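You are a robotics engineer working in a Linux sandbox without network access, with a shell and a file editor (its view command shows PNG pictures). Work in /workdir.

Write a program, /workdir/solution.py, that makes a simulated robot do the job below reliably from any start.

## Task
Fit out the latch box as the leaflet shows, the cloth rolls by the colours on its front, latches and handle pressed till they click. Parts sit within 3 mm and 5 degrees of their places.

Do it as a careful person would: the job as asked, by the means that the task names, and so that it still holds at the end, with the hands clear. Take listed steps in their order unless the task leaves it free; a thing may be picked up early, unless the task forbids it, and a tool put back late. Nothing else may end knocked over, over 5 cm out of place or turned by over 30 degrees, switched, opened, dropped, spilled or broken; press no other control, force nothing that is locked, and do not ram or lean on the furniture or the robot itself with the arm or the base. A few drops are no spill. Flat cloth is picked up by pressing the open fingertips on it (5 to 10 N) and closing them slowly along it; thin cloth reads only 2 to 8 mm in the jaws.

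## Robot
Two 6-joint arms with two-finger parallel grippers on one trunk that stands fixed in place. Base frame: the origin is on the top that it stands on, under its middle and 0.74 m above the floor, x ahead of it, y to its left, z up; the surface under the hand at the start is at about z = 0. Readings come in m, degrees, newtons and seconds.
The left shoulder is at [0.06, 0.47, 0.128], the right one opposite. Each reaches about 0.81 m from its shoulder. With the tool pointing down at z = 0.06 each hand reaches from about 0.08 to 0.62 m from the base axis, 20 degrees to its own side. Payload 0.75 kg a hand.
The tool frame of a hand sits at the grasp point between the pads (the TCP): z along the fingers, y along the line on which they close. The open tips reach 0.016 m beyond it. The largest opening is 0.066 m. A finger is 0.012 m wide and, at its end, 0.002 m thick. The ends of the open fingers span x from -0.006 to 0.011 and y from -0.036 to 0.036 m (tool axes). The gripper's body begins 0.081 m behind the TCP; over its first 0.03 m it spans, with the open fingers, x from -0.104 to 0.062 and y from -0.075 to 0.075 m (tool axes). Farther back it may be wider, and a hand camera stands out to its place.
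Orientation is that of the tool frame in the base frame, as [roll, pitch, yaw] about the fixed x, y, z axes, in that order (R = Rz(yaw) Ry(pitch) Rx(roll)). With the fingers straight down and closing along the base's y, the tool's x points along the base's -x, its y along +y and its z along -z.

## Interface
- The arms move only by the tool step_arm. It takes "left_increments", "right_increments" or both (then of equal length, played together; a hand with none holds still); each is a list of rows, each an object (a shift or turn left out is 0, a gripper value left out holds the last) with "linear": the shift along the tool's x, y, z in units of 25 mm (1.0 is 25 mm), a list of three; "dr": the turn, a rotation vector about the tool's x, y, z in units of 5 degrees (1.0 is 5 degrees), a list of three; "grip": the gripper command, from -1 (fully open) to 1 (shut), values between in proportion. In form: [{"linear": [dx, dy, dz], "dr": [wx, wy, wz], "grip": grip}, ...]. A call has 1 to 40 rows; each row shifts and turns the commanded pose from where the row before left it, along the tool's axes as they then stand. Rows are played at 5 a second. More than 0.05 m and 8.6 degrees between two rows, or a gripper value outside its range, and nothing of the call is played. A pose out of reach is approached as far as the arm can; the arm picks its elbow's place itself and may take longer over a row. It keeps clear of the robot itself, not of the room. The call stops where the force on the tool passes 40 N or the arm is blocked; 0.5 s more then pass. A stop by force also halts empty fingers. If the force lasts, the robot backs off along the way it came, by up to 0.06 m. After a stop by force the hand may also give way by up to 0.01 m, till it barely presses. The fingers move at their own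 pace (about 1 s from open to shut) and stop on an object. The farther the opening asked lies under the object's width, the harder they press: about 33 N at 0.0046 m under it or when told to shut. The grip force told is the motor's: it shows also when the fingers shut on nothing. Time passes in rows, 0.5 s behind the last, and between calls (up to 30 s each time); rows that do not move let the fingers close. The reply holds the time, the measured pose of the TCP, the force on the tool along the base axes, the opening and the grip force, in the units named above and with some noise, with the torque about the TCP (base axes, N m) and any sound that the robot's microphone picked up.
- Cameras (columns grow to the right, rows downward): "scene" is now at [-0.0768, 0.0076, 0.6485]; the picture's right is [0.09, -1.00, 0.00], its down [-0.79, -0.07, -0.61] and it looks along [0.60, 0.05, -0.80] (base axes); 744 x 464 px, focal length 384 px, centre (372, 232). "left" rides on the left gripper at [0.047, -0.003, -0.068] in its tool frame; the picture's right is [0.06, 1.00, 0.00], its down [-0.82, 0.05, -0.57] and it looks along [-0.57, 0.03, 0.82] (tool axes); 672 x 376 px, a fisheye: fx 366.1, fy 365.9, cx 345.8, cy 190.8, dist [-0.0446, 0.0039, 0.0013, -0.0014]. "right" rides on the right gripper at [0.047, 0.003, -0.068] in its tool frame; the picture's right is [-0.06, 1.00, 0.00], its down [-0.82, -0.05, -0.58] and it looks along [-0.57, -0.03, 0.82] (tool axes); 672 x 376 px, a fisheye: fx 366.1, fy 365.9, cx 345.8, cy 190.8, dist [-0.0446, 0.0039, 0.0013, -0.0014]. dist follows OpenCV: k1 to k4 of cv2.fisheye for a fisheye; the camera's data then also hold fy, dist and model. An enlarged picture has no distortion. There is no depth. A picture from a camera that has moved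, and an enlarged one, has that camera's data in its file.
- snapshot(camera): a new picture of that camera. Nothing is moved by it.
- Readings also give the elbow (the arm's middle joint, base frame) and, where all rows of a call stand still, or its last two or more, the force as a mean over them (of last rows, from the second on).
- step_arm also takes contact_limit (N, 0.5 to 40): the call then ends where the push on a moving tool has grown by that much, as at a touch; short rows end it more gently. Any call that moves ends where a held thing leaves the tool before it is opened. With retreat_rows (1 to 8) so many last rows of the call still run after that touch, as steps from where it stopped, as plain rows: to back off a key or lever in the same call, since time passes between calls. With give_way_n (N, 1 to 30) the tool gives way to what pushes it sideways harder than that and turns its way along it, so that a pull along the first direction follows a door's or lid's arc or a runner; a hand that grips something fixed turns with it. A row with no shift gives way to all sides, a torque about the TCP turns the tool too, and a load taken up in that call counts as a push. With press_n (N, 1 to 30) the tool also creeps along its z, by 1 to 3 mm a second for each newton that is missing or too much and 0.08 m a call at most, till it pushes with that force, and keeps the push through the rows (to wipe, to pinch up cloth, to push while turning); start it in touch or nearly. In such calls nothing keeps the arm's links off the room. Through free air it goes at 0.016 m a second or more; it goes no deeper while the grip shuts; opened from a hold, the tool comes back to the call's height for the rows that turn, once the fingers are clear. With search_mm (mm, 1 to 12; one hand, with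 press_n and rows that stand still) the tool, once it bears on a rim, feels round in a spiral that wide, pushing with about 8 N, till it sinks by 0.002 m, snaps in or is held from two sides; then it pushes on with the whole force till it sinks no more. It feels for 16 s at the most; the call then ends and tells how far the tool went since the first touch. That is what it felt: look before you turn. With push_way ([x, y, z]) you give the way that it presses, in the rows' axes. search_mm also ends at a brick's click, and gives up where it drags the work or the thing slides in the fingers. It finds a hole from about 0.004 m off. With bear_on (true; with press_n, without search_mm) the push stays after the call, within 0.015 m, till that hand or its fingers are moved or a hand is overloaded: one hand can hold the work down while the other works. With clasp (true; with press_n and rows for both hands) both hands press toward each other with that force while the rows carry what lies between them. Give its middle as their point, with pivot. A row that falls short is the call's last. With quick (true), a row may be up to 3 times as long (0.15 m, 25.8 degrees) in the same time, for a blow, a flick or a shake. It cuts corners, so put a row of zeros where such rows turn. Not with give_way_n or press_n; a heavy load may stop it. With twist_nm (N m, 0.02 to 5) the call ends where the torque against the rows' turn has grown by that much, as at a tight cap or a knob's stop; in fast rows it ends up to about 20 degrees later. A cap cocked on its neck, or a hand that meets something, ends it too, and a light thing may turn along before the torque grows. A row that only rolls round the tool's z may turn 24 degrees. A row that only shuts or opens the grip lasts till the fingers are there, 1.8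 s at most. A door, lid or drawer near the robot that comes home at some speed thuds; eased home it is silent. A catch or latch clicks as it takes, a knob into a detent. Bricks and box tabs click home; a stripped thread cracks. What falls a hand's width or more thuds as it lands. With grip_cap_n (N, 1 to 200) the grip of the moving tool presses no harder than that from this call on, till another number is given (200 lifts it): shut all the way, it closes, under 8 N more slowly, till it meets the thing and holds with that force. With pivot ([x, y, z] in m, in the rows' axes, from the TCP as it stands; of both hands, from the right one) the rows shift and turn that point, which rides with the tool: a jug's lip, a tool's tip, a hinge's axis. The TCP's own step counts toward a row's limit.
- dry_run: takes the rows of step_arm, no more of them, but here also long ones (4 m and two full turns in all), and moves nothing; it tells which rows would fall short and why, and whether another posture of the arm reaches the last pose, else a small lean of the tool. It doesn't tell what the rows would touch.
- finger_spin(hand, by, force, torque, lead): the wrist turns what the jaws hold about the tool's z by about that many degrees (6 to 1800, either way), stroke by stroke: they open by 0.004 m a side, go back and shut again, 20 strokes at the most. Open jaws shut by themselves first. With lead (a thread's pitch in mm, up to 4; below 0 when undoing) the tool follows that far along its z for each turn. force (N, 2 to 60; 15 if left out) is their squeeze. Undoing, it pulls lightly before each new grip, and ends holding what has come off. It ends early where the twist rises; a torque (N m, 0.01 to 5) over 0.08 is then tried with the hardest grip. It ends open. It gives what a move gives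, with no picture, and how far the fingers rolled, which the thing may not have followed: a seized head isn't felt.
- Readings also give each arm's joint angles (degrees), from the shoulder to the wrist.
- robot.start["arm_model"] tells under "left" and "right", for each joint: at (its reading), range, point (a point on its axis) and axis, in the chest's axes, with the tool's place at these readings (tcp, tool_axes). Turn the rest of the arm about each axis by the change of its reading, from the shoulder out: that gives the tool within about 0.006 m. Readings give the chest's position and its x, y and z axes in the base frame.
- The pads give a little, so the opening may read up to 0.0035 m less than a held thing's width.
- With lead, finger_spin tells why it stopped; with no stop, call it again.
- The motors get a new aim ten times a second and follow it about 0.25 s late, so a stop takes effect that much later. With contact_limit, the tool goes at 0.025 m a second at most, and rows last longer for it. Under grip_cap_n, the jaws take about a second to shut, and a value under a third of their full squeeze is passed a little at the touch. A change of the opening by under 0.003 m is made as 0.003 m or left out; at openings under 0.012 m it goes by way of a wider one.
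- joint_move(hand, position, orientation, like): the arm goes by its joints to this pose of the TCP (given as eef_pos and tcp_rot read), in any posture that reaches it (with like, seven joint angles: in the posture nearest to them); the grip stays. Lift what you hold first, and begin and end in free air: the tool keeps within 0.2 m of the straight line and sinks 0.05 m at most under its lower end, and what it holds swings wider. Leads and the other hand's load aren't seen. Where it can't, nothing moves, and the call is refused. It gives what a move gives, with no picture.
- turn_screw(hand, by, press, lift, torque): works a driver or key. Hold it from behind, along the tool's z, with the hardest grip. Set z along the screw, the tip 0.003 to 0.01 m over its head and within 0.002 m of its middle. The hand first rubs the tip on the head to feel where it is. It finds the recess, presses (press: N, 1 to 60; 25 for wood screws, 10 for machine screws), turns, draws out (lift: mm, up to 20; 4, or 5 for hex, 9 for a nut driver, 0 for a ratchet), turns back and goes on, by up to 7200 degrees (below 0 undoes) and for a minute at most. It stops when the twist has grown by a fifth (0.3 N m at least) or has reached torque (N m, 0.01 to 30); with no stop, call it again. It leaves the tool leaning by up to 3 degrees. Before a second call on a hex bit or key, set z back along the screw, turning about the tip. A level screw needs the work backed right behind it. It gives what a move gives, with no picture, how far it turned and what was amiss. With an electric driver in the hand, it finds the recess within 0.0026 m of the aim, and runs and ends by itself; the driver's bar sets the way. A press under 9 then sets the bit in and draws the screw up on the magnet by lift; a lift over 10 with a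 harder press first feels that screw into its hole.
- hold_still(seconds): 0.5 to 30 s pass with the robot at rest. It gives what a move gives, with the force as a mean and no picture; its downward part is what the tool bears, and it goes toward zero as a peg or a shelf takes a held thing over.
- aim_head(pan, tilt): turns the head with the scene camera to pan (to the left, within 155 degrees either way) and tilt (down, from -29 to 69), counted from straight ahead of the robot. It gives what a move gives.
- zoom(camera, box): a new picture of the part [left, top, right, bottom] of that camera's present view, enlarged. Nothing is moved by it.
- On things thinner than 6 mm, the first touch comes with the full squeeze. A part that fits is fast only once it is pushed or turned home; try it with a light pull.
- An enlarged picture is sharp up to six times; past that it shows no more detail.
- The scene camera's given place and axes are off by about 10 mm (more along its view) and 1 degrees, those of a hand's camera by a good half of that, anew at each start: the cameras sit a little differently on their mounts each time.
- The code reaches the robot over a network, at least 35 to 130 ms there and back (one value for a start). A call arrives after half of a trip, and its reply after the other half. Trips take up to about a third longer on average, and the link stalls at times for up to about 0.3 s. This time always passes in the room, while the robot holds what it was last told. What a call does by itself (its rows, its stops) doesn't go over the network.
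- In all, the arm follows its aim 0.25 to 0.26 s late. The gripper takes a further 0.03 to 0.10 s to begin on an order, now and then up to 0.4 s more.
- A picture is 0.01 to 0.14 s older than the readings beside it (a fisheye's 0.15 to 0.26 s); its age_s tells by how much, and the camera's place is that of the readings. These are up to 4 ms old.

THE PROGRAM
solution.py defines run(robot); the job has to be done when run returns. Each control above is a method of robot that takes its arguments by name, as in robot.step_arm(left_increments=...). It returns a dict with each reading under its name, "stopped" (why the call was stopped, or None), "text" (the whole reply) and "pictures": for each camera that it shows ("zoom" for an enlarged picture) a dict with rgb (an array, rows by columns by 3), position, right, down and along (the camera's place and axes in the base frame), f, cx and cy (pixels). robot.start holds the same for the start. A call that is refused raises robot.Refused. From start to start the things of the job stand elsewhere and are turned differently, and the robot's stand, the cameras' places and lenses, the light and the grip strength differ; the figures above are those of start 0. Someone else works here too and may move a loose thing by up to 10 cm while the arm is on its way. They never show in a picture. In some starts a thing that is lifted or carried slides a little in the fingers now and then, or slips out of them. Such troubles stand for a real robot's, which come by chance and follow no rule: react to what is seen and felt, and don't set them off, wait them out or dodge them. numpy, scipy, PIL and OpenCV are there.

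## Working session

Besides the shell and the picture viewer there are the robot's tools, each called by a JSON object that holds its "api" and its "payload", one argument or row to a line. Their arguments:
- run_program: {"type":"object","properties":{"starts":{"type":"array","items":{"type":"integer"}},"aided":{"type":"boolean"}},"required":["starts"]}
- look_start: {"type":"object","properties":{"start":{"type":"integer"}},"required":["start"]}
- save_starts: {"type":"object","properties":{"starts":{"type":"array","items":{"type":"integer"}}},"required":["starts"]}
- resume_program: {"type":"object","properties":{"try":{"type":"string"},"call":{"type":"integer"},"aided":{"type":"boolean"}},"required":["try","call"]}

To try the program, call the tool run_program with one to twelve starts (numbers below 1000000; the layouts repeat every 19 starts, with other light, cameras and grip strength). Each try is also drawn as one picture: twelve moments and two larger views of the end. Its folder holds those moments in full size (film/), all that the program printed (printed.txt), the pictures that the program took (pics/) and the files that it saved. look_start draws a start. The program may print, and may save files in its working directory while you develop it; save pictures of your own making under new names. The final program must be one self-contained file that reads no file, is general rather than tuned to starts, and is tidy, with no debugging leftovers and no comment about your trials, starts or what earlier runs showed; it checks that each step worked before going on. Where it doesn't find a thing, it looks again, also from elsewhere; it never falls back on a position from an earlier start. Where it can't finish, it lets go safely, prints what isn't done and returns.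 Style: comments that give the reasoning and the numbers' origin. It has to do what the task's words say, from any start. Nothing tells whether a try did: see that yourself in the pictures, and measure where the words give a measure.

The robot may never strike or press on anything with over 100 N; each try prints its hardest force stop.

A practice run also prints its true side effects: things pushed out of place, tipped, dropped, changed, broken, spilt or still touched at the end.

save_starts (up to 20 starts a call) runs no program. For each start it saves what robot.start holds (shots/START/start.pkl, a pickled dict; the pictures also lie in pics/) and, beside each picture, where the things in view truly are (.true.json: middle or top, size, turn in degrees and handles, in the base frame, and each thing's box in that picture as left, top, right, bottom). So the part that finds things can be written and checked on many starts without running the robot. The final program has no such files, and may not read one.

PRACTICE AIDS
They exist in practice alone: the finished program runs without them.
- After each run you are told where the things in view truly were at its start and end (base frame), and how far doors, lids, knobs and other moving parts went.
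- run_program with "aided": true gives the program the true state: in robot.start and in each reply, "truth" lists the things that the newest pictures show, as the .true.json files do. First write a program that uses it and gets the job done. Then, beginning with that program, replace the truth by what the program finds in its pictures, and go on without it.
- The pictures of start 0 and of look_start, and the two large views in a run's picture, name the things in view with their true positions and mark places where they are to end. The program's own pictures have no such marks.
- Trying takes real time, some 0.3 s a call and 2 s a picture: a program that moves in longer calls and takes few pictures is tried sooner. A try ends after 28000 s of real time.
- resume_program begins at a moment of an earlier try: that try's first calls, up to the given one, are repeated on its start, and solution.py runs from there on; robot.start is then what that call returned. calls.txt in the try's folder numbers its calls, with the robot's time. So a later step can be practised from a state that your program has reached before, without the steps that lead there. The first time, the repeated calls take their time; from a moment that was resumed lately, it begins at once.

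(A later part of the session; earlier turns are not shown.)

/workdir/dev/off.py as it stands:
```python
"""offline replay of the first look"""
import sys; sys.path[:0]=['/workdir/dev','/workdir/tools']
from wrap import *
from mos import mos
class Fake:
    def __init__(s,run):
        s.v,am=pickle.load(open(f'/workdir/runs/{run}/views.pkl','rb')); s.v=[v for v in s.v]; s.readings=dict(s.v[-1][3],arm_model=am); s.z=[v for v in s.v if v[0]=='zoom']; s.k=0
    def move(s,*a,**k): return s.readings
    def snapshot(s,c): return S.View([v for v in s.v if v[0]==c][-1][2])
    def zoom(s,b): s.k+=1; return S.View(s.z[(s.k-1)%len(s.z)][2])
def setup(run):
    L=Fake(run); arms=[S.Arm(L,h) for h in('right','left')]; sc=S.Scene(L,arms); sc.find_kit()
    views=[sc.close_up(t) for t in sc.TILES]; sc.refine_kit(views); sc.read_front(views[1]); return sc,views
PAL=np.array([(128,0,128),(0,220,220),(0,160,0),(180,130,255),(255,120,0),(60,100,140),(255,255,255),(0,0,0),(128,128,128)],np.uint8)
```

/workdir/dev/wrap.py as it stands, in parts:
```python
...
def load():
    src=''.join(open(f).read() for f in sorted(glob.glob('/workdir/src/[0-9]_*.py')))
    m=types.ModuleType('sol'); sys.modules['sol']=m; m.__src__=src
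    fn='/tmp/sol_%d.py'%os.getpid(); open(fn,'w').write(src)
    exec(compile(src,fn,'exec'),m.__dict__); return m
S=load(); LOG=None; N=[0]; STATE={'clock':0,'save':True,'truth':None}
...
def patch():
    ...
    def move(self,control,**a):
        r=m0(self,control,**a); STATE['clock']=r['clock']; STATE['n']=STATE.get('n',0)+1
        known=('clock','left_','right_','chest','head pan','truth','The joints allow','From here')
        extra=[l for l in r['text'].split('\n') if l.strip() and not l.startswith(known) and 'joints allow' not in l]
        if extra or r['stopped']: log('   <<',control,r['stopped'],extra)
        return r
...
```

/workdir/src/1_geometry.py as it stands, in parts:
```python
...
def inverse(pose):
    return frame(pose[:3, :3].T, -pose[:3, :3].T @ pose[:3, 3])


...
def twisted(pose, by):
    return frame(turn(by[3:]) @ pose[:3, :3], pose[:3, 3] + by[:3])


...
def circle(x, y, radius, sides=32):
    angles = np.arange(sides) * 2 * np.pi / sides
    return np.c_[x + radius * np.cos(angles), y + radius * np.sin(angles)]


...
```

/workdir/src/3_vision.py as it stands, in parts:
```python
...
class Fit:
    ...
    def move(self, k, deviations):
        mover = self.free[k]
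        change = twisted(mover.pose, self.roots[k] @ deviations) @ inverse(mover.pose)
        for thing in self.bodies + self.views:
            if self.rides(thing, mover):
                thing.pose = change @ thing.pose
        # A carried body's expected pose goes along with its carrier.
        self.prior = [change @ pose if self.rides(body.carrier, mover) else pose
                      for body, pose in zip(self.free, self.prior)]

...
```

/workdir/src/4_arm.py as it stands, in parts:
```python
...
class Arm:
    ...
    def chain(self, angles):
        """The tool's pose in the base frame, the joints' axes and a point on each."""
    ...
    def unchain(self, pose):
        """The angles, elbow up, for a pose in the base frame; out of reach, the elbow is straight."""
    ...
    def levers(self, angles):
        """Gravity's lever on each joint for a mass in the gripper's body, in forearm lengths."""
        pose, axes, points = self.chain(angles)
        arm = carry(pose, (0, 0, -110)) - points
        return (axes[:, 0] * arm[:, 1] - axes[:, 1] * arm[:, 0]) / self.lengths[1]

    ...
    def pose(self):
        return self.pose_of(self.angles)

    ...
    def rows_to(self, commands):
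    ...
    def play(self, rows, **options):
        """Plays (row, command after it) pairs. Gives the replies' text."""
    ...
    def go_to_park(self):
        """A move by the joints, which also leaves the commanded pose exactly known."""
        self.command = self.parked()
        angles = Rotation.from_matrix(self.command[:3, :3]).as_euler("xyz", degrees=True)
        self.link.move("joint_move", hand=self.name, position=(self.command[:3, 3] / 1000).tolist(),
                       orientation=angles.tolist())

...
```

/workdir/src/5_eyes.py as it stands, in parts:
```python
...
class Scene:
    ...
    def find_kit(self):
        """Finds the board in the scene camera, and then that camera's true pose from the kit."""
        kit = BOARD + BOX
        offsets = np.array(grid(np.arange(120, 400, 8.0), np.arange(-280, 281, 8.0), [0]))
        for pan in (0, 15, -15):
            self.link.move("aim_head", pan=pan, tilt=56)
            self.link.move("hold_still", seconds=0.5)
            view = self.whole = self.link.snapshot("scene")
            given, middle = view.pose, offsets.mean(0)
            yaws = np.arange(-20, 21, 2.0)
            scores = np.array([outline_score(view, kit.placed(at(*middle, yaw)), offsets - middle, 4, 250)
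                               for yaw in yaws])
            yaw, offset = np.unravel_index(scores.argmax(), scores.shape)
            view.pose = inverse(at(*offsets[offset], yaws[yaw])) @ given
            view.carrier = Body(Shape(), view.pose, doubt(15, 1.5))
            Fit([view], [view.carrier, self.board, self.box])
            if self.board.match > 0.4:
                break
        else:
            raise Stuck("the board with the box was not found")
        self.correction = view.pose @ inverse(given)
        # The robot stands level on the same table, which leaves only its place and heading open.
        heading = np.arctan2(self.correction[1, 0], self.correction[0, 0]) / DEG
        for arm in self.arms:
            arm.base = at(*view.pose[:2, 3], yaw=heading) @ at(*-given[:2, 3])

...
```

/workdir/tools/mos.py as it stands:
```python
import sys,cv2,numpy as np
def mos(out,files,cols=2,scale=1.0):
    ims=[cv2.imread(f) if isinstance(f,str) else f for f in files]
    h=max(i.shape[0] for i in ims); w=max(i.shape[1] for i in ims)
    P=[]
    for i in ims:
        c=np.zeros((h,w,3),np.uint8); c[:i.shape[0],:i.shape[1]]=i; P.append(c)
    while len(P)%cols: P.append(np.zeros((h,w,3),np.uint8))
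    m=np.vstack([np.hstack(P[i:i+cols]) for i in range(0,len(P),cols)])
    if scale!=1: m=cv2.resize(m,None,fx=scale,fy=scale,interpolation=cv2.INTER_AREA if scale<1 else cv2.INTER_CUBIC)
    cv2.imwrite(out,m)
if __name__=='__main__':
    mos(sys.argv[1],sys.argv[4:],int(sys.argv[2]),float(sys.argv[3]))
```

```bash
cd /workdir && grep -v '^ *[0-9.]* *[0-9.]*      ' runs/009_start0/log.txt | cut -c1-260; tail -n 22 runs/009_start10/log.txt | cut -c1-260
```

```text
   5.1   1.2 fit 001 find_mount 0.3s cam[-8.35 -2.41 -1.22 | 0.16 0.43 0.08] fing 156/0.98
   6.8   1.2 fit 002 find_mount 0.0s cam[-0.00 0.00 -0.08 | -0.00 0.01 0.01] fing 153/0.98
   7.8   1.5 fit 003 find_mount 0.3s cam[-5.54 -7.97 2.14 | -0.06 0.07 -0.06] fing 150/0.99
   9.4   1.6 fit 004 find_mount 0.0s cam[0.03 0.07 -0.11 | 0.03 0.01 0.02] fing 146/1.00
  11.8   3.9 fit 005 find_kit 0.4s cam[-13.11 16.96 6.82 | -1.11 -0.21 -0.61] board 901/0.84 box 506/0.84
  11.8   4.6 fit 006 refine_kit 0.6s cam[-0.40 0.32 -0.71 | -0.01 -0.07 -0.02] box 2119/0.91[-0.11 0.13 0.00 | 0.00 0.00 0.01] board 2616/0.89
  11.8   7.4 survey
  11.8   7.5 survey picture 7
  11.8   7.9 fit 008 refine_kit 0.4s cam[-0.02 0.10 -0.05 | -0.01 -0.00 -0.00] box 2120/0.92[-0.00 0.01 0.00 | 0.00 0.00 0.00] board 2547/0.91
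  11.8   8.0 [305.88 300.02 199.71]
  24.4   8.0   run/go r n=15 to (-40.0 -300.0 240.0 | -180.0 0.0 -155.0) off [1.36 1.52 -4.30 | -0.65 0.69 0.30] F [ 4.  3. -1.] op 66.0
  24.4   8.6 fit 009 look 0.6s hand[2.90 1.85 -0.36 | 1.48 0.24 3.22] box 132/0.75[-0.09 0.03 0.00 | 0.00 0.00 -0.02] board 650/0.82
  24.4   8.6    rec True err [ 6.27 -5.05 -0.33] [ 0.81 -0.05  0.04  1.14 -0.9  -2.37  0.    0.01 -0.01  0.   -0.    0.  ]
  29.0   8.7   run/go r n=12 to (60.0 -220.0 220.0 | -180.0 0.0 -90.0) off [0.06 -0.23 -0.02 | -0.18 -0.36 0.26] F [ 0. -2. -2.] op 66.0
  29.0   8.9 fit 010 look 0.2s hand[2.88 -2.64 0.52 | -0.04 0.05 0.21] box 870/0.71[-0.01 -0.01 0.00 | 0.00 0.00 0.00] board 432/0.84
  29.0   8.9    rec True err [ 3.3  -0.35 -0.39] [-0.71 -0.29  0.15  1.16 -0.78 -4.01  0.   -0.04 -0.02  0.01  0.    0.  ]
  34.0   8.9   run/go r n=15 to (-40.0 -120.0 200.0 | -180.0 15.0 -140.0) off [-1.72 -1.97 -3.48 | -0.42 0.60 -0.37] F [-2. -1. -1.] op 66.0
  34.0   9.2 fit 011 look 0.2s hand[-3.21 -0.39 0.11 | 0.39 0.19 0.09] box 814/0.78[0.05 -0.06 0.00 | 0.00 0.00 -0.07] board 465/0.89
  34.0   9.2    rec True err [ 3.43 -5.12  0.64] [-0.08  0.59 -0.04  1.23 -1.09 -3.39  0.    0.33  0.1  -0.09  0.1   0.  ]
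  39.0   9.2   run/go r n=16 to (110.0 -330.0 180.0 | -180.0 0.0 -120.0) off [-1.07 -0.81 -0.20 | 0.02 -0.12 0.01] F [-7. -4. -6.] op 66.0
  39.0   9.3 fit 012 look 0.1s hand[-0.35 1.07 -0.09 | -0.06 0.11 0.07] box[-0.00 0.00 0.00 | 0.00 0.00 -0.00] board 360/0.95
  39.0   9.4    rec True err [ 4.59 -4.4   0.41] [ 0.06  0.25  0.23  1.21 -1.01 -3.28  0.    0.2   0.19 -0.1   0.17 -0.  ]
  44.3   9.4   run/go r n=18 to (0.0 -60.0 170.0 | -180.0 20.0 -90.0) off [0.34 1.95 0.01 | 0.14 0.03 0.21] F [2. 6. 2.] op 66.0
  44.3   9.5 fit 013 look 0.1s hand[-0.24 0.12 -0.45 | -0.07 0.02 0.11] box 776/0.37[-0.00 -0.03 0.00 | 0.00 0.00 0.01] board 252/0.63
  44.3   9.5    rec False err [ 4.59 -4.4   0.41] [ 0.06  0.25  0.23  1.21 -1.01 -3.28  0.    0.2   0.19 -0.1   0.17 -0.  ]
  50.0   9.6   run/go r n=17 to (0.0 -200.0 160.0 | 180.0 0.0 180.0) off [0.96 -2.58 -1.52 | -0.48 0.25 -0.46] F [ 0. -1. -1.] op 66.0
  50.0   9.7 fit 014 look 0.1s hand[0.02 0.91 0.52 | 0.11 0.00 -0.03] box 254/0.16[-0.02 -0.01 0.00 | 0.00 0.00 -0.02] board 562/0.89
  50.0   9.7    rec True err [ 4.21 -4.19 -0.35] [ 0.    0.32 -0.24  1.22 -0.86 -3.33  0.    0.25 -0.08 -0.1   0.08 -0.  ]
  55.7   9.7   run/go r n=17 to (0.0 -100.0 150.0 | -180.0 15.0 -90.0) off [-0.62 1.64 -0.21 | 0.34 -0.14 0.21] F [ 0.  2. -0.] op 66.0
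  55.7   9.9 fit 015 look 0.1s hand[-0.07 -1.14 -0.17 | -0.04 0.10 0.08] box 1189/0.04[-0.07 0.16 0.00 | 0.00 0.00 -0.00] board 397/0.62
  55.7   9.9    rec False err [ 4.21 -4.19 -0.35] [ 0.    0.32 -0.24  1.22 -0.86 -3.33  0.    0.25 -0.08 -0.1   0.08 -0.  ]
  57.6   9.9   settle/glide r n=1 to (0.5 -98.8 150.5 | 179.5 14.3 -89.9) off [0.59 -1.87 -0.18 | -0.18 -0.14 -0.28] F [-4. -8. -6.] op 66.0
  59.3   9.9   settle/glide r n=1 to (0.5 -98.8 150.5 | 179.5 14.3 -89.9) off [-0.89 0.65 0.05 | -0.06 0.14 0.09] F [-2. -2. -4.] op 66.0
  60.9   9.9   settle/glide r n=1 to (0.5 -98.8 150.5 | 179.5 14.3 -89.9) off [1.03 0.03 -0.25 | 0.03 0.04 0.06] F [-0.  0. -1.] op 66.0
  62.6  10.0   settle/glide r n=1 to (0.5 -98.8 150.5 | 179.5 14.3 -89.9) off [-0.61 0.04 -0.47 | -0.17 -0.05 0.14] F [3. 6. 3.] op 66.0
  62.6  10.1 fit 016 look 0.1s hand[0.33 -0.43 -0.13 | -0.12 0.05 0.12] box 1225/0.10[0.05 -0.00 0.00 | 0.00 0.00 -0.00] board 404/0.59
  64.5  10.2   settle/glide r n=1 to (-0.8 -99.1 150.5 | 180.0 15.1 -89.7) off [0.37 0.09 -2.79 | -0.39 0.16 0.02] F [ 3.  3. -2.] op 66.0
  66.2  10.2   settle/glide r n=1 to (-0.8 -99.1 150.5 | 180.0 15.1 -89.7) off [-0.74 0.18 0.54 | 0.10 0.04 -0.00] F [-1. -1. -4.] op 66.0
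  67.8  10.2   settle/glide r n=1 to (-0.8 -99.1 150.5 | 180.0 15.1 -89.7) off [0.25 -0.92 0.72 | -0.19 0.05 0.10] F [-2. -5. -4.] op 66.0
  69.4  10.2   settle/glide r n=1 to (-0.8 -99.1 150.5 | 180.0 15.1 -89.7) off [-1.67 -0.30 0.21 | -0.19 0.06 0.20] F [-3. -4. -5.] op 66.0
  69.4  10.4 fit 017 look 0.1s hand[0.27 -0.24 -0.21 | -0.06 0.01 0.07] box 1211/0.00[0.16 0.00 0.00 | 0.00 0.00 0.00] board 400/0.58
  71.5  10.4   settle/glide r n=1 to (-1.1 -100.2 149.3 | 180.0 15.3 -90.2) off [-0.02 1.18 -0.40 | 0.04 -0.06 -0.12] F [-0.  2. -3.] op 66.0
  73.1  10.4   settle/glide r n=1 to (-1.1 -100.2 149.3 | 180.0 15.3 -90.2) off [-1.04 -1.09 -1.63 | -0.34 0.25 -0.04] F [-1. -1. -2.] op 66.0
  74.7  10.4   settle/glide r n=1 to (-1.1 -100.2 149.3 | 180.0 15.3 -90.2) off [0.48 0.38 -0.10 | -0.06 -0.05 -0.01] F [ 0.  0. -4.] op 66.0
  76.3  10.4   settle/glide r n=1 to (-1.1 -100.2 149.3 | 180.0 15.3 -90.2) off [-0.12 -0.01 -0.20 | -0.05 0.14 0.03] F [2. 6. 1.] op 66.0
  76.3  10.6 fit 018 look 0.1s hand[0.01 -1.27 -0.41 | -0.02 0.03 0.11] box 1250/0.09[0.09 0.20 0.00 | 0.00 0.00 -0.00] board 402/0.60
  78.2  10.6   settle/glide r n=1 to (-1.2 -100.4 150.0 | 179.3 14.9 -89.7) off [0.73 -1.84 -0.06 | -0.18 -0.09 -0.00] F [-2. -5. -4.] op 66.0
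  79.9  10.6   settle/glide r n=1 to (-1.2 -100.4 150.0 | 179.3 14.9 -89.7) off [-0.05 0.75 0.07 | 0.12 -0.10 0.09] F [-1.  2. -1.] op 66.0
  81.5  10.6   settle/glide r n=1 to (-1.2 -100.4 150.0 | 179.3 14.9 -89.7) off [0.06 0.35 -0.03 | 0.12 -0.01 -0.08] F [-2. -1. -3.] op 66.0
  83.2  10.6   settle/glide r n=1 to (-1.2 -100.4 150.0 | 179.3 14.9 -89.7) off [0.16 0.35 0.17 | 0.12 -0.01 -0.08] F [-1. -1. -3.] op 66.0
  83.2  10.8 fit 019 look 0.1s hand[0.31 -1.18 -0.25 | -0.03 0.13 0.09] box 1234/0.01[-0.24 0.17 0.00 | 0.00 0.00 -0.00] board 397/0.58
  85.1  10.8   settle/glide r n=1 to (-4.1 -102.8 149.7 | 179.9 14.8 -89.9) off [0.38 -0.39 -0.82 | 0.06 -0.02 -0.04] F [-0.  1. -2.] op 66.0
  86.7  10.8   settle/glide r n=1 to (-4.1 -102.8 149.7 | 179.9 14.8 -89.9) off [0.34 -0.18 1.27 | -0.23 0.10 -0.00] F [1. 0. 1.] op 66.0
  88.4  10.8   settle/glide r n=1 to (-4.1 -102.8 149.7 | 179.9 14.8 -89.9) off [-0.04 0.52 1.19 | 0.06 0.08 -0.01] F [1. 4. 4.] op 66.0
  90.0  10.9   settle/glide r n=1 to (-4.1 -102.8 149.7 | 179.9 14.8 -89.9) off [0.37 -0.39 -1.53 | -0.05 -0.21 0.11] F [ 0.  1. -3.] op 66.0
  90.0  11.0 fit 020 look 0.1s hand[0.24 -0.58 -0.08 | -0.08 0.06 0.08] box 1282/0.00[0.00 0.05 0.00 | 0.00 0.00 -0.00] board 409/0.64
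  92.2  11.0   run/glide r n=2 to (0.0 -100.0 143.0 | -180.0 15.0 -90.0) off [-0.90 0.05 -0.46 | -0.25 0.07 0.25] F [-1.  2.  1.] op 66.0
  92.2  11.2 fit 021 look 0.1s hand[0.37 0.89 0.38 | -0.15 0.14 0.09] box 1327/0.10[-0.17 -0.19 0.00 | 0.00 0.00 0.00] board 406/0.52
  94.2  11.2   run/glide r n=2 to (0.0 -100.0 136.0 | -180.0 15.0 -90.0) off [-0.01 0.63 0.26 | 0.13 -0.05 -0.01] F [-0. -1. -3.] op 66.0
  94.2  11.4 fit 022 look 0.1s hand[0.41 -0.13 0.07 | -0.14 0.19 0.12] box 1378/0.04[-0.20 -0.06 0.00 | 0.00 0.00 -0.00] board 406/0.61
  96.4  11.4   run/glide r n=2 to (0.0 -100.0 129.0 | -180.0 15.0 -90.0) off [0.58 -0.38 -0.75 | 0.13 0.02 0.09] F [-2. -4. -4.] op 66.0
  96.4  11.6 fit 023 look 0.1s hand[0.10 -0.56 -0.13 | -0.05 0.12 0.08] box 1450/0.10[-0.09 0.06 0.00 | 0.00 0.00 -0.00] board 445/0.57
  98.5  11.6   run/glide r n=2 to (0.0 -100.0 122.0 | -180.0 15.0 -90.0) off [-0.48 -0.66 -0.38 | -0.17 0.13 0.19] F [-2. -3. -3.] op 66.0
  98.5  11.8 fit 024 look 0.1s hand[0.50 0.41 0.37 | -0.14 0.13 0.12] box 1522/0.17[-0.16 -0.12 0.00 | 0.00 0.00 0.00] board 462/0.55
 102.7  11.8   run/glide r n=12 to (0.0 -100.0 210.0 | -180.0 15.0 -90.0) off [-0.14 -0.88 -0.53 | -0.32 0.06 -0.01] F [ 0.  1. -1.] op 66.0
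 109.5  11.9   <module>/run r n=26 to (-20.6 -534.3 278.1 | 180.0 0.0 157.4) off [0.84 -1.03 -0.88 | 0.01 0.15 -0.09] F [ 4. -1.  0.] op 66.0
 115.4  11.9   run/go l n=15 to (-40.0 300.0 240.0 | 180.0 0.0 155.0) off [1.15 -2.04 -3.70 | 0.43 0.46 -0.01] F [ 5. -7.  5.] op 66.0
 115.4  12.5 fit 025 look 0.5s hand[-5.53 5.90 14.55 | -3.71 0.62 3.14] box 303/0.00[0.01 0.00 0.00 | 0.00 0.00 0.00] board 241/0.24
 115.4  12.5    rec False err [0. 0. 0.] [0. 0. 0. 0. 0. 0. 0. 0. 0. 0. 0. 0.]
 120.1  12.5   run/go l n=13 to (60.0 220.0 220.0 | 180.0 0.0 90.0) off [0.24 0.21 -0.30 | -0.00 -0.20 -0.00] F [ 3. -3.  2.] op 66.0
 120.1  13.0 fit 026 look 0.4s hand[-19.66 29.29 37.87 | -0.95 -3.05 -1.19] box 850/0.00[0.08 -0.01 0.00 | 0.00 0.00 -0.00] board 449/0.29
 120.1  13.0    rec False err [0. 0. 0.] [0. 0. 0. 0. 0. 0. 0. 0. 0. 0. 0. 0.]
 125.2  13.0   run/go l n=15 to (-40.0 120.0 200.0 | 180.0 15.0 140.0) off [-1.21 1.77 -5.20 | 0.68 0.21 -0.00] F [-2.  3. -5.] op 66.0
 125.2  13.6 fit 027 look 0.5s hand[24.79 -9.97 -18.59 | 2.39 2.37 2.12] box 1048/0.11[-0.11 0.02 0.00 | 0.00 0.00 0.00] board 373/0.27
 125.2  13.6    rec False err [0. 0. 0.] [0. 0. 0. 0. 0. 0. 0. 0. 0. 0. 0. 0.]
 130.7  13.7   run/go l n=16 to (110.0 330.0 180.0 | 180.0 0.0 120.0) off [-0.19 1.59 0.60 | -0.01 0.22 -0.00] F [-5.  4. -5.] op 66.0
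 130.7  14.0 fit 028 look 0.3s hand[-4.64 3.87 1.38 | 0.69 0.72 -1.47] box[0.00 0.00 0.00 | 0.00 0.00 0.00] board 75/0.76
 130.7  14.0    rec True err [0.09 2.66 0.37] [-0.38 -0.26  0.13  0.3   1.11  1.04  0.    0.04 -0.02 -0.    0.    0.  ]
 136.2  14.0   run/go l n=18 to (0.0 60.0 170.0 | 180.0 20.0 90.0) off [-0.56 0.08 -0.15 | 0.14 -0.09 -0.24] F [-2.  4. -2.] op 66.0
  77.2  10.7   settle/glide r n=1 to (-1.2 -100.4 150.0 | 179.3 14.9 -89.7) off [0.14 -0.01 1.04 | 0.13 -0.00 0.07] F [ 1.  0. -1.] op 65.9
  78.8  10.7   settle/glide r n=1 to (-1.2 -100.4 150.0 | 179.3 14.9 -89.7) off [0.44 0.19 0.84 | 0.12 -0.10 0.04] F [ 0. -0. -1.] op 65.9
  78.8  10.8 fit 019 look 0.1s hand[0.59 -0.54 -0.19 | -0.14 -0.05 0.08] box 1019/0.05[-0.02 -0.00 0.00 | 0.00 0.00 -0.00] board 440/0.53
  80.6  10.9   settle/glide r n=1 to (-4.1 -102.8 149.7 | 179.9 14.8 -89.9) off [0.30 0.28 -0.23 | 0.16 -0.07 0.00] F [-0. -1. -4.] op 65.9
  82.2  10.9   settle/glide r n=1 to (-4.1 -102.8 149.7 | 179.9 14.8 -89.9) off [-0.28 -0.14 -0.01 | -0.02 0.14 0.05] F [0. 1. 0.] op 65.9
  83.8  10.9   settle/glide r n=1 to (-4.1 -102.8 149.7 | 179.9 14.8 -89.9) off [0.55 -0.64 0.02 | -0.24 -0.05 -0.32] F [ 1.  0. -1.] op 65.9
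  85.4  10.9   settle/glide r n=1 to (-4.1 -102.8 149.7 | 179.9 14.8 -89.9) off [-0.51 0.27 0.16 | 0.18 0.13 0.26] F [ 1.  0. -1.] op 65.9
  85.4  11.0 fit 020 look 0.1s hand[0.33 -0.21 -0.70 | -0.15 -0.18 0.06] box 1048/0.00[0.32 -0.01 0.00 | 0.00 0.00 -0.00] board 446/0.61
  87.6  11.1   run/glide r n=3 to (0.0 -100.0 143.0 | -180.0 15.0 -90.0) off [0.93 0.03 0.42 | -0.08 -0.32 0.14] F [ 0.  0. -2.] op 65.9
  87.6  11.2 fit 021 look 0.1s hand[0.78 -0.64 0.07 | -0.14 -0.01 0.05] box 1055/0.13[-0.19 -0.00 0.00 | 0.00 0.00 -0.00] board 452/0.55
  89.6  11.3   run/glide r n=2 to (0.0 -100.0 136.0 | -180.0 15.0 -90.0) off [-0.27 -0.18 0.71 | 0.16 -0.15 -0.25] F [2. 1. 1.] op 65.9
  89.6  11.4 fit 022 look 0.1s hand[1.01 -0.82 -0.07 | -0.19 0.10 0.05] box 1115/0.06[-0.27 -0.00 0.00 | 0.00 0.00 0.00] board 458/0.59
  91.6  11.4   run/glide r n=2 to (0.0 -100.0 129.0 | -180.0 15.0 -90.0) off [-0.15 -0.51 -0.25 | -0.11 -0.00 -0.08] F [3. 2. 1.] op 65.9
  91.6  11.6 fit 023 look 0.1s hand[0.86 -0.59 -0.33 | -0.11 0.06 -0.03] box 1154/0.05[-0.33 -0.00 0.00 | 0.00 0.00 -0.00] board 464/0.60
  93.7  11.6   run/glide r n=2 to (0.0 -100.0 122.0 | 180.0 15.0 -90.0) off [-0.56 -0.22 0.34 | 0.12 0.10 -0.00] F [-1.  1. -1.] op 65.9
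  93.7  11.8 fit 024 look 0.1s hand[0.86 -0.68 -0.43 | -0.19 0.06 -0.07] box 1188/0.14[-0.37 -0.00 0.00 | 0.00 0.00 0.00] board 466/0.57
  97.5  11.8   run/glide r n=11 to (0.0 -100.0 210.0 | -180.0 15.0 -90.0) off [0.02 0.99 -0.42 | -0.05 -0.07 -0.20] F [5. 7. 5.] op 65.9
 103.6  11.9   <module>/run r n=23 to (0.9 -482.0 278.0 | 180.0 0.0 158.4) off [-0.47 0.16 0.09 | 0.29 -0.11 0.21] F [ 1. -3. -1.] op 65.9
 109.8  11.9   run/go l n=18 to (-40.0 300.0 240.0 | 180.0 0.0 155.0) off [0.37 -1.27 -5.40 | 0.80 0.29 -0.30] F [ 1. -3. -2.] op 65.9
 109.8  12.4 fit 025 look 0.4s hand[-11.00 -17.54 0.77 | -1.00 1.25 -1.48] box[0.00 0.00 0.00 | 0.00 0.00 -0.00] board 316/0.80
 109.8  12.4    rec True err [-2.76 -7.4   0.17] [-1.43  0.65 -0.67 -1.58 -0.21  0.05  0.   -0.08  0.09 -0.   -0.    0.  ]
 114.5  12.4   run/go l n=14 to (60.0 220.0 220.0 | 180.0 0.0 90.0) off [1.13 1.48 -0.08 | 0.45 -0.09 0.12] F [ 2. -1.  2.] op 65.9
```

```bash
cd /workdir && python - <<'E'
p='src/3_vision.py'; s=open(p).read()
s=s.replace('''        change = twisted(mover.pose, self.roots[k] @ deviations) @ inverse(mover.pose)
''','''        pivot = at(*mover.pose[:3, 3])
        change = twisted(pivot, self.roots[k] @ deviations) @ inverse(pivot)
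''')
open(p,'w').write(s)
E
cat > solution.py <<'E'
import sys; sys.path.insert(0,'/workdir/dev')
from wrap import *
def run(robot):
    patch(); job=S.Job(robot); at=S.at; link=job.link; data=[]
    for arm in job.arms: arm.go_to_park()
    arm=job.arms[0]; rng=np.random.default_rng(0); D=S.DEG
    band=np.array([0.28, 0.9, 0.65, 0.45, 0.45, 0.45])*D
    def rec(us): data.append((link.readings['clock'],np.array(us),arm.angles,link.readings['right_force']))
    def cmd(us):
        arm.play(arm.rows_to([arm.chain(u)[0] for u in us])); rec(us)
    def wait(n,t=0.5):
        for i in range(n): link.move('hold_still',seconds=t); rec([])
    for P in [at(241,-100,200,yaw=90)@S.DOWN@at(pitch=-15),at(241,-330,200,yaw=0)@S.DOWN]:
        q=arm.unchain(P); a=arm.angles
        cmd([a+(q-a)*k/20 for k in range(1,21)]); wait(8); wait(6,2)
        for f in (0.3,0.6,0.9,1.3,2,3):
            s=rng.choice([-1,1],6)
            cmd([q+f*band*s]); wait(6); wait(5,2)
            cmd([q]); wait(4); wait(5,2)
        for k in range(12):
            s=rng.uniform(-1.5,1.5,6)
            cmd([q+band*s]*int(rng.integers(1,6))+[q]); wait(1)
    pickle.dump(data,open('id.pkl','wb'))
E
```

```text
(no output)
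```

{"api": "run_program", "payload": {
  "starts": [0,3]
}}

```text
start 0: the program ran to its end; ended at 593 s after 344 calls; force stops 0; side effects: none; picture: runs/010_start0/film.png
truly, at the start (base frame, m): long divider middle [0.456, -0.311, 0.041], turned -90.0 degrees; short divider middle [0.241, -0.211, 0.041], turned -90.0 degrees; short divider middle [0.241, -0.256, 0.041], turned -90.0 degrees; short divider middle [0.241, -0.301, 0.041], turned -90.0 degrees; short divider middle [0.241, -0.346, 0.041], turned -90.0 degrees; blue cloth roll middle [0.29, 0.219, 0.054], turned -90.0 degrees; blue cloth roll middle [0.213, 0.389, 0.054], turned -90.0 degrees; pink cloth roll middle [0.444, 0.389, 0.054], turned -90.0 degrees; pink cloth roll middle [0.367, 0.389, 0.054], turned -90.0 degrees; green cloth roll middle [0.213, 0.219, 0.054], turned -90.0 degrees; green cloth roll middle [0.444, 0.304, 0.054], turned -90.0 degrees; yellow cloth roll middle [0.355, 0.31, 0.054], turned 11.0 degrees; yellow cloth roll middle [0.29, 0.389, 0.054], turned -90.0 degrees; purple cloth roll middle [0.444, 0.219, 0.054], turned -90.0 degrees; purple cloth roll middle [0.367, 0.219, 0.054], turned -90.0 degrees; clear lid middle [0.416, -0.006, 0.035], turned -90.0 degrees
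truly, at the end (base frame, m): long divider middle [0.456, -0.311, 0.041], turned -90.0 degrees; short divider middle [0.241, -0.211, 0.041], turned -90.0 degrees; short divider middle [0.241, -0.256, 0.041], turned -90.0 degrees; short divider middle [0.241, -0.301, 0.041], turned -90.0 degrees; short divider middle [0.241, -0.346, 0.041], turned -90.0 degrees; blue cloth roll middle [0.29, 0.219, 0.054], turned -90.0 degrees; blue cloth roll middle [0.213, 0.389, 0.054], turned -90.0 degrees; pink cloth roll middle [0.444, 0.389, 0.054], turned -90.0 degrees; pink cloth roll middle [0.367, 0.389, 0.054], turned -90.0 degrees; green cloth roll middle [0.213, 0.219, 0.054], turned -90.0 degrees; green cloth roll middle [0.444, 0.304, 0.054], turned -90.0 degrees; yellow cloth roll middle [0.355, 0.31, 0.054], turned 11.0 degrees; yellow cloth roll middle [0.29, 0.389, 0.054], turned -90.0 degrees; purple cloth roll middle [0.444, 0.219, 0.054], turned -90.0 degrees; purple cloth roll middle [0.367, 0.219, 0.054], turned -90.0 degrees; clear lid middle [0.416, -0.006, 0.035], turned -90.0 degrees

start 3: the program ran to its end; ended at 574 s after 344 calls; force stops 0; side effects: none; picture: runs/010_start3/film.png
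truly, at the start (base frame, m): long divider middle [0.456, -0.311, 0.041], turned -90.0 degrees; short divider middle [0.241, -0.211, 0.041], turned -90.0 degrees; short divider middle [0.241, -0.256, 0.041], turned -90.0 degrees; short divider middle [0.241, -0.301, 0.041], turned -90.0 degrees; short divider middle [0.241, -0.346, 0.041], turned -90.0 degrees; blue cloth roll middle [0.29, 0.219, 0.054], turned -90.0 degrees; blue cloth roll middle [0.213, 0.389, 0.054], turned -90.0 degrees; pink cloth roll middle [0.444, 0.389, 0.054], turned -90.0 degrees; pink cloth roll middle [0.367, 0.389, 0.054], turned -90.0 degrees; green cloth roll middle [0.18, 0.215, 0.054], turned -97.0 degrees; green cloth roll middle [0.444, 0.304, 0.054], turned -90.0 degrees; yellow cloth roll middle [0.367, 0.304, 0.054], turned -90.0 degrees; yellow cloth roll middle [0.29, 0.389, 0.054], turned -90.0 degrees; purple cloth roll middle [0.444, 0.219, 0.054], turned -90.0 degrees; purple cloth roll middle [0.367, 0.219, 0.054], turned -90.0 degrees; clear lid middle [0.416, -0.006, 0.035], turned -90.0 degrees
truly, at the end (base frame, m): long divider middle [0.456, -0.311, 0.041], turned -90.0 degrees; short divider middle [0.241, -0.211, 0.041], turned -90.0 degrees; short divider middle [0.241, -0.256, 0.041], turned -90.0 degrees; short divider middle [0.241, -0.301, 0.041], turned -90.0 degrees; short divider middle [0.241, -0.346, 0.041], turned -90.0 degrees; blue cloth roll middle [0.29, 0.219, 0.054], turned -90.0 degrees; blue cloth roll middle [0.213, 0.389, 0.054], turned -90.0 degrees; pink cloth roll middle [0.444, 0.389, 0.054], turned -90.0 degrees; pink cloth roll middle [0.367, 0.389, 0.054], turned -90.0 degrees; green cloth roll middle [0.18, 0.215, 0.054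], turned -97.0 degrees; green cloth roll middle [0.444, 0.304, 0.054], turned -90.0 degrees; yellow cloth roll middle [0.367, 0.304, 0.054], turned -90.0 degrees; yellow cloth roll middle [0.29, 0.389, 0.054], turned -90.0 degrees; purple cloth roll middle [0.444, 0.219, 0.054], turned -90.0 degrees; purple cloth roll middle [0.367, 0.219, 0.054], turned -90.0 degrees; clear lid middle [0.416, -0.006, 0.035], turned -90.0 degrees
```

```bash
cd /workdir && python -c "import matplotlib; print(matplotlib.__version__)"; cat > /tmp/p1.py <<'E'
import pickle,numpy as np,cv2,sys
def plot(series,W=1800,H=170,yl=None):
    im=np.full((H,W,3),255,np.uint8)
    allx=np.concatenate([s[0] for s in series]); x0,x1=allx.min(),allx.max()
    y0,y1=yl
    X=lambda x:((x-x0)/(x1-x0)*(W-1)).astype(int); Y=lambda y:(H-1-(np.clip(y,y0,y1)-y0)/(y1-y0)*(H-1)).astype(int)
    for g in np.arange(np.ceil(y0*2)/2,y1,0.5): cv2.line(im,(0,int(Y(np.array(g)))),(W,int(Y(np.array(g)))),(150,150,150) if g==0 else (225,225,225))
    for x,y,c,dots in series:
        P=np.c_[X(x),Y(y)]; cv2.polylines(im,[P.astype(np.int32)],False,c,1,cv2.LINE_AA)
        if dots:
            for p in P: cv2.circle(im,tuple(map(int,p)),2,c,-1)
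    cv2.line(im,(0,0),(W,0),(0,0,0)); return im
d=pickle.load(open(sys.argv[1],'rb'))
d=d[:171]
q0=d[0][1][-1]; T=np.array([x[0] for x in d]); Q=np.degrees(np.array([x[2] for x in d])-q0)
tu=[];U=[];last=q0
for t,us,q,f in d[1:]:
    if len(us):
        n=len(us)
        for k,u in enumerate(us): tu+= [t-0.5-0.2*(n-k),t-0.5-0.2*(n-k-1)]; U+=[last,u]; last=u
tu=np.array(tu);U=np.degrees(np.array(U)-q0)
ims=[plot([(tu,U[:,j],(0,0,255),0),(T,Q[:,j],(255,0,0),1)],yl=(-r,r)) for j,r in enumerate([.9,2.8,2,1.4,1.4,1.4])]
cv2.imwrite('/tmp/a.png',np.vstack(ims))
E
python /tmp/p1.py runs/010_start0/id.pkl
```

```text
Traceback (most recent call last):
  File "<string>", line 1, in <module>
    import matplotlib; print(matplotlib.__version__)
    ^^^^^^^^^^^^^^^^^
ModuleNotFoundError: No module named 'matplotlib'
```

View /tmp/a.png

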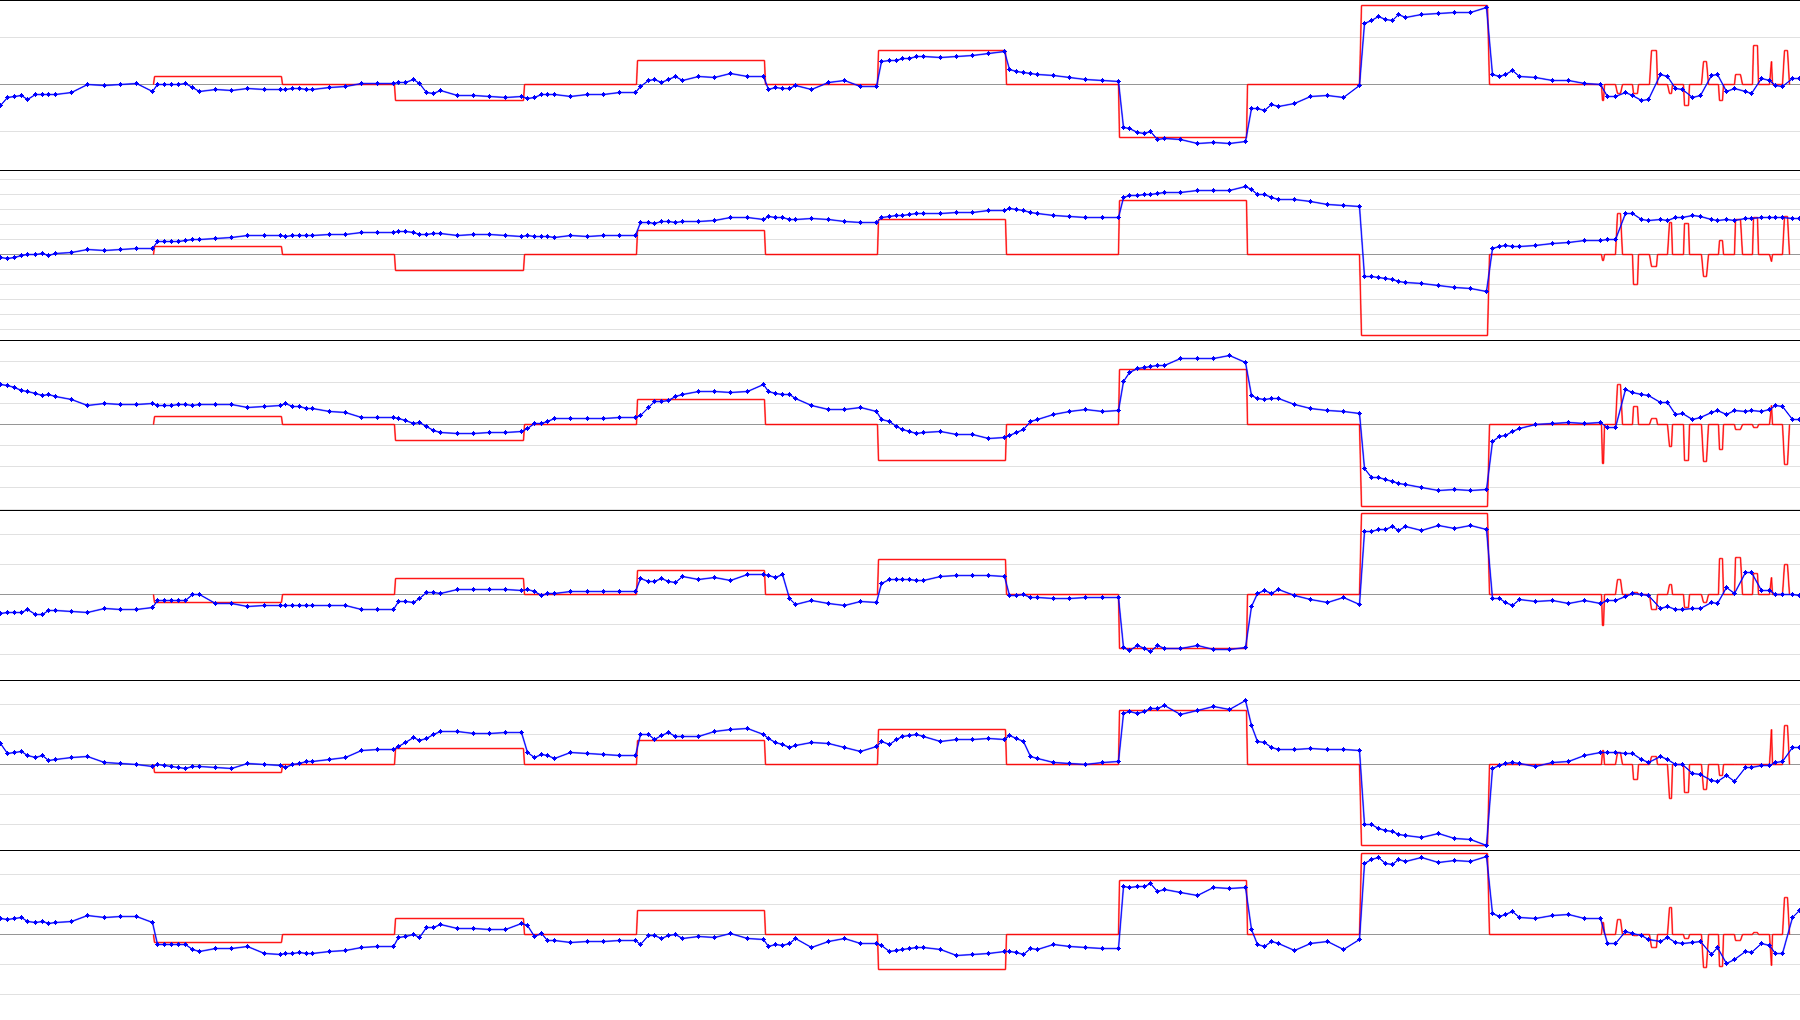

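```bash
cd /workdir && cat > /tmp/p2.py <<'E'
import sys; sys.path.insert(0,'/workdir/dev')
from off import *
from scipy.optimize import least_squares
L=Fake('008_start4'); arm=S.Arm(L,'right')
for run in ('010_start0','010_start3'):
  D=pickle.load(open(f'runs/{run}/id.pkl','rb'))
  for d in (D[:171],D[171:]):
    T=np.array([x[0] for x in d]); Q=np.array([x[2] for x in d]); P=np.array([arm.chain(q)[0][:3,3] for q in Q])
    still=np.array([len(x[1])==0 for x in d]); dt=np.diff(T); dP=np.diff(P,axis=0)
    for nm,m in (('short',still[1:]&(dt<1.2)),('long',still[1:]&(dt>1.2))):
        print(run,nm,'dt %.2f'%dt[m].mean(),'rms',dP[m].std(0),'median',np.median(np.abs(dP[m]),0),'joint rms',np.degrees(np.diff(Q,axis=0)[m]).std(0).round(3)*100)
    # model: one-step prediction
    def sim(p,j):
        sag,band,tau,lag,fast=p; out=[]; last=d[0][1][-1][j]
        for i in range(1,len(d)):
            us=[u[j] for u in d[i][1]]; q=Q[i-1,j]; t=np.arange(T[i-1],T[i],0.02)
            n=len(us); kt=T[i]-0.5-0.2*np.arange(n,-1,-1)+lag
            u=np.interp(t,kt,[last]+us) if n else np.full(len(t),last)
            if n: last=us[-1]
            for uu in u:
                e=np.degrees(uu-q)+sag; c=min(max(e,-band),band)
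                q+=np.radians(0.02*(c/tau+(e-c)/fast))
            out.append(np.degrees(q-Q[i,j]))
        return np.array(out)
    for j in range(6):
        r=least_squares(lambda p:sim([*p[:3],0.15,p[3]],j),[0.1,0.4,5,0.1],bounds=([-3,0.02,0.3,0.021],[3,3,100,2]),loss='soft_l1',f_scale=0.05)
        mv=~still[1:]
        print('   joint',j,'sag band tau fast',r.x,'rms still %.3f moved %.3f'%(r.fun[~mv].std(),r.fun[mv].std()),'lever %.2f'%arm.levers(Q[5])[j])
E
python /tmp/p2.py
```

```text
010_start0 short dt 1.11 rms [0.2  0.3  0.46] median [0.1 0.2 0.3] joint rms [3.  3.8 6.8 6.9 6.2 6.4]
010_start0 long dt 2.48 rms [0.16 0.23 0.42] median [0.1 0.2 0.2] joint rms [3.3 4.3 6.7 4.8 5.5 6.3]
   joint 0 sag band tau fast [-0.05  0.17 17.03  0.07] rms still 0.030 moved 0.054 lever 0.00
   joint 1 sag band tau fast [ 1.03  1.02 46.89  0.03] rms still 0.032 moved 0.074 lever -1.28
   joint 2 sag band tau fast [0.3  0.65 9.32 0.04] rms still 0.050 moved 0.109 lever -1.06
   joint 3 sag band tau fast [-0.14  0.19 24.86  0.06] rms still 0.062 moved 0.113 lever 0.04
   joint 4 sag band tau fast [ 0.1   0.29 15.99  0.11] rms still 0.054 moved 0.117 lever -0.06
   joint 5 sag band tau fast [-0.06  0.37 76.51  0.02] rms still 0.061 moved 0.181 lever -0.00
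010_start0 short dt 1.11 rms [0.19 0.21 0.24] median [0.1 0.1 0.2] joint rms [4.2 3.1 5.6 6.4 4.2 6.7]
010_start0 long dt 2.58 rms [0.17 0.15 0.18] median [0.1 0.1 0.1] joint rms [4.7 4.8 5.1 3.9 4.5 4.9]
   joint 0 sag band tau fast [ 0.01  0.23 27.52  0.08] rms still 0.044 moved 0.141 lever 0.00
   joint 1 sag band tau fast [ 0.49  0.87 39.5   0.02] rms still 0.030 moved 0.115 lever -0.77
   joint 2 sag band tau fast [0.33 0.6  9.57 0.12] rms still 0.036 moved 0.075 lever -0.99
   joint 3 sag band tau fast [ -0.08   0.19 100.     0.02] rms still 0.053 moved 0.101 lever 0.00
   joint 4 sag band tau fast [ 0.02  0.4  21.73  0.02] rms still 0.039 moved 0.105 lever 0.00
   joint 5 sag band tau fast [ -0.02   0.32 100.     0.07] rms still 0.055 moved 0.194 lever 0.00
010_start3 short dt 1.06 rms [0.16 0.28 0.37] median [0.1 0.1 0.2] joint rms [3.2 4.1 6.7 4.8 7.5 5.4]
010_start3 long dt 2.52 rms [0.13 0.18 0.39] median [0.1 0.1 0.2] joint rms [2.8 4.7 5.5 4.6 5.6 4.8]
   joint 0 sag band tau fast [-0.05  0.38 94.17  0.15] rms still 0.030 moved 0.181 lever 0.00
   joint 1 sag band tau fast [ 1.02  1.09 57.31  0.03] rms still 0.034 moved 0.124 lever -1.28
   joint 2 sag band tau fast [ 0.4   0.71 23.63  0.02] rms still 0.057 moved 0.151 lever -1.05
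   joint 3 sag band tau fast [-0.02  0.19 99.98  0.02] rms still 0.048 moved 0.146 lever 0.04
   joint 4 sag band tau fast [ 0.11  0.58 38.56  0.02] rms still 0.066 moved 0.256 lever -0.06
   joint 5 sag band tau fast [-0.13  0.37 41.53  0.11] rms still 0.050 moved 0.202 lever 0.00
010_start3 short dt 1.06 rms [0.27 0.2  0.23] median [0.1 0.1 0.2] joint rms [5.7 4.7 6.3 6.5 5.7 6.5]
010_start3 long dt 2.54 rms [0.16 0.14 0.18] median [0.1 0.1 0.1] joint rms [3.6 4.3 4.8 3.8 3.8 5.1]
   joint 0 sag band tau fast [-0.25  0.2  19.5   0.26] rms still 0.041 moved 0.102 lever 0.00
   joint 1 sag band tau fast [ 0.55  1.04 46.54  0.08] rms still 0.036 moved 0.094 lever -0.78
   joint 2 sag band tau fast [ 0.22  0.8  24.55  0.11] rms still 0.045 moved 0.154 lever -0.99
   joint 3 sag band tau fast [ 0.1   0.2  76.52  0.03] rms still 0.049 moved 0.099 lever 0.00
   joint 4 sag band tau fast [ 0.1   0.33 62.93  0.08] rms still 0.040 moved 0.151 lever 0.01
   joint 5 sag band tau fast [-0.21  0.42 79.74  0.04] rms still 0.058 moved 0.244 lever 0.00
```

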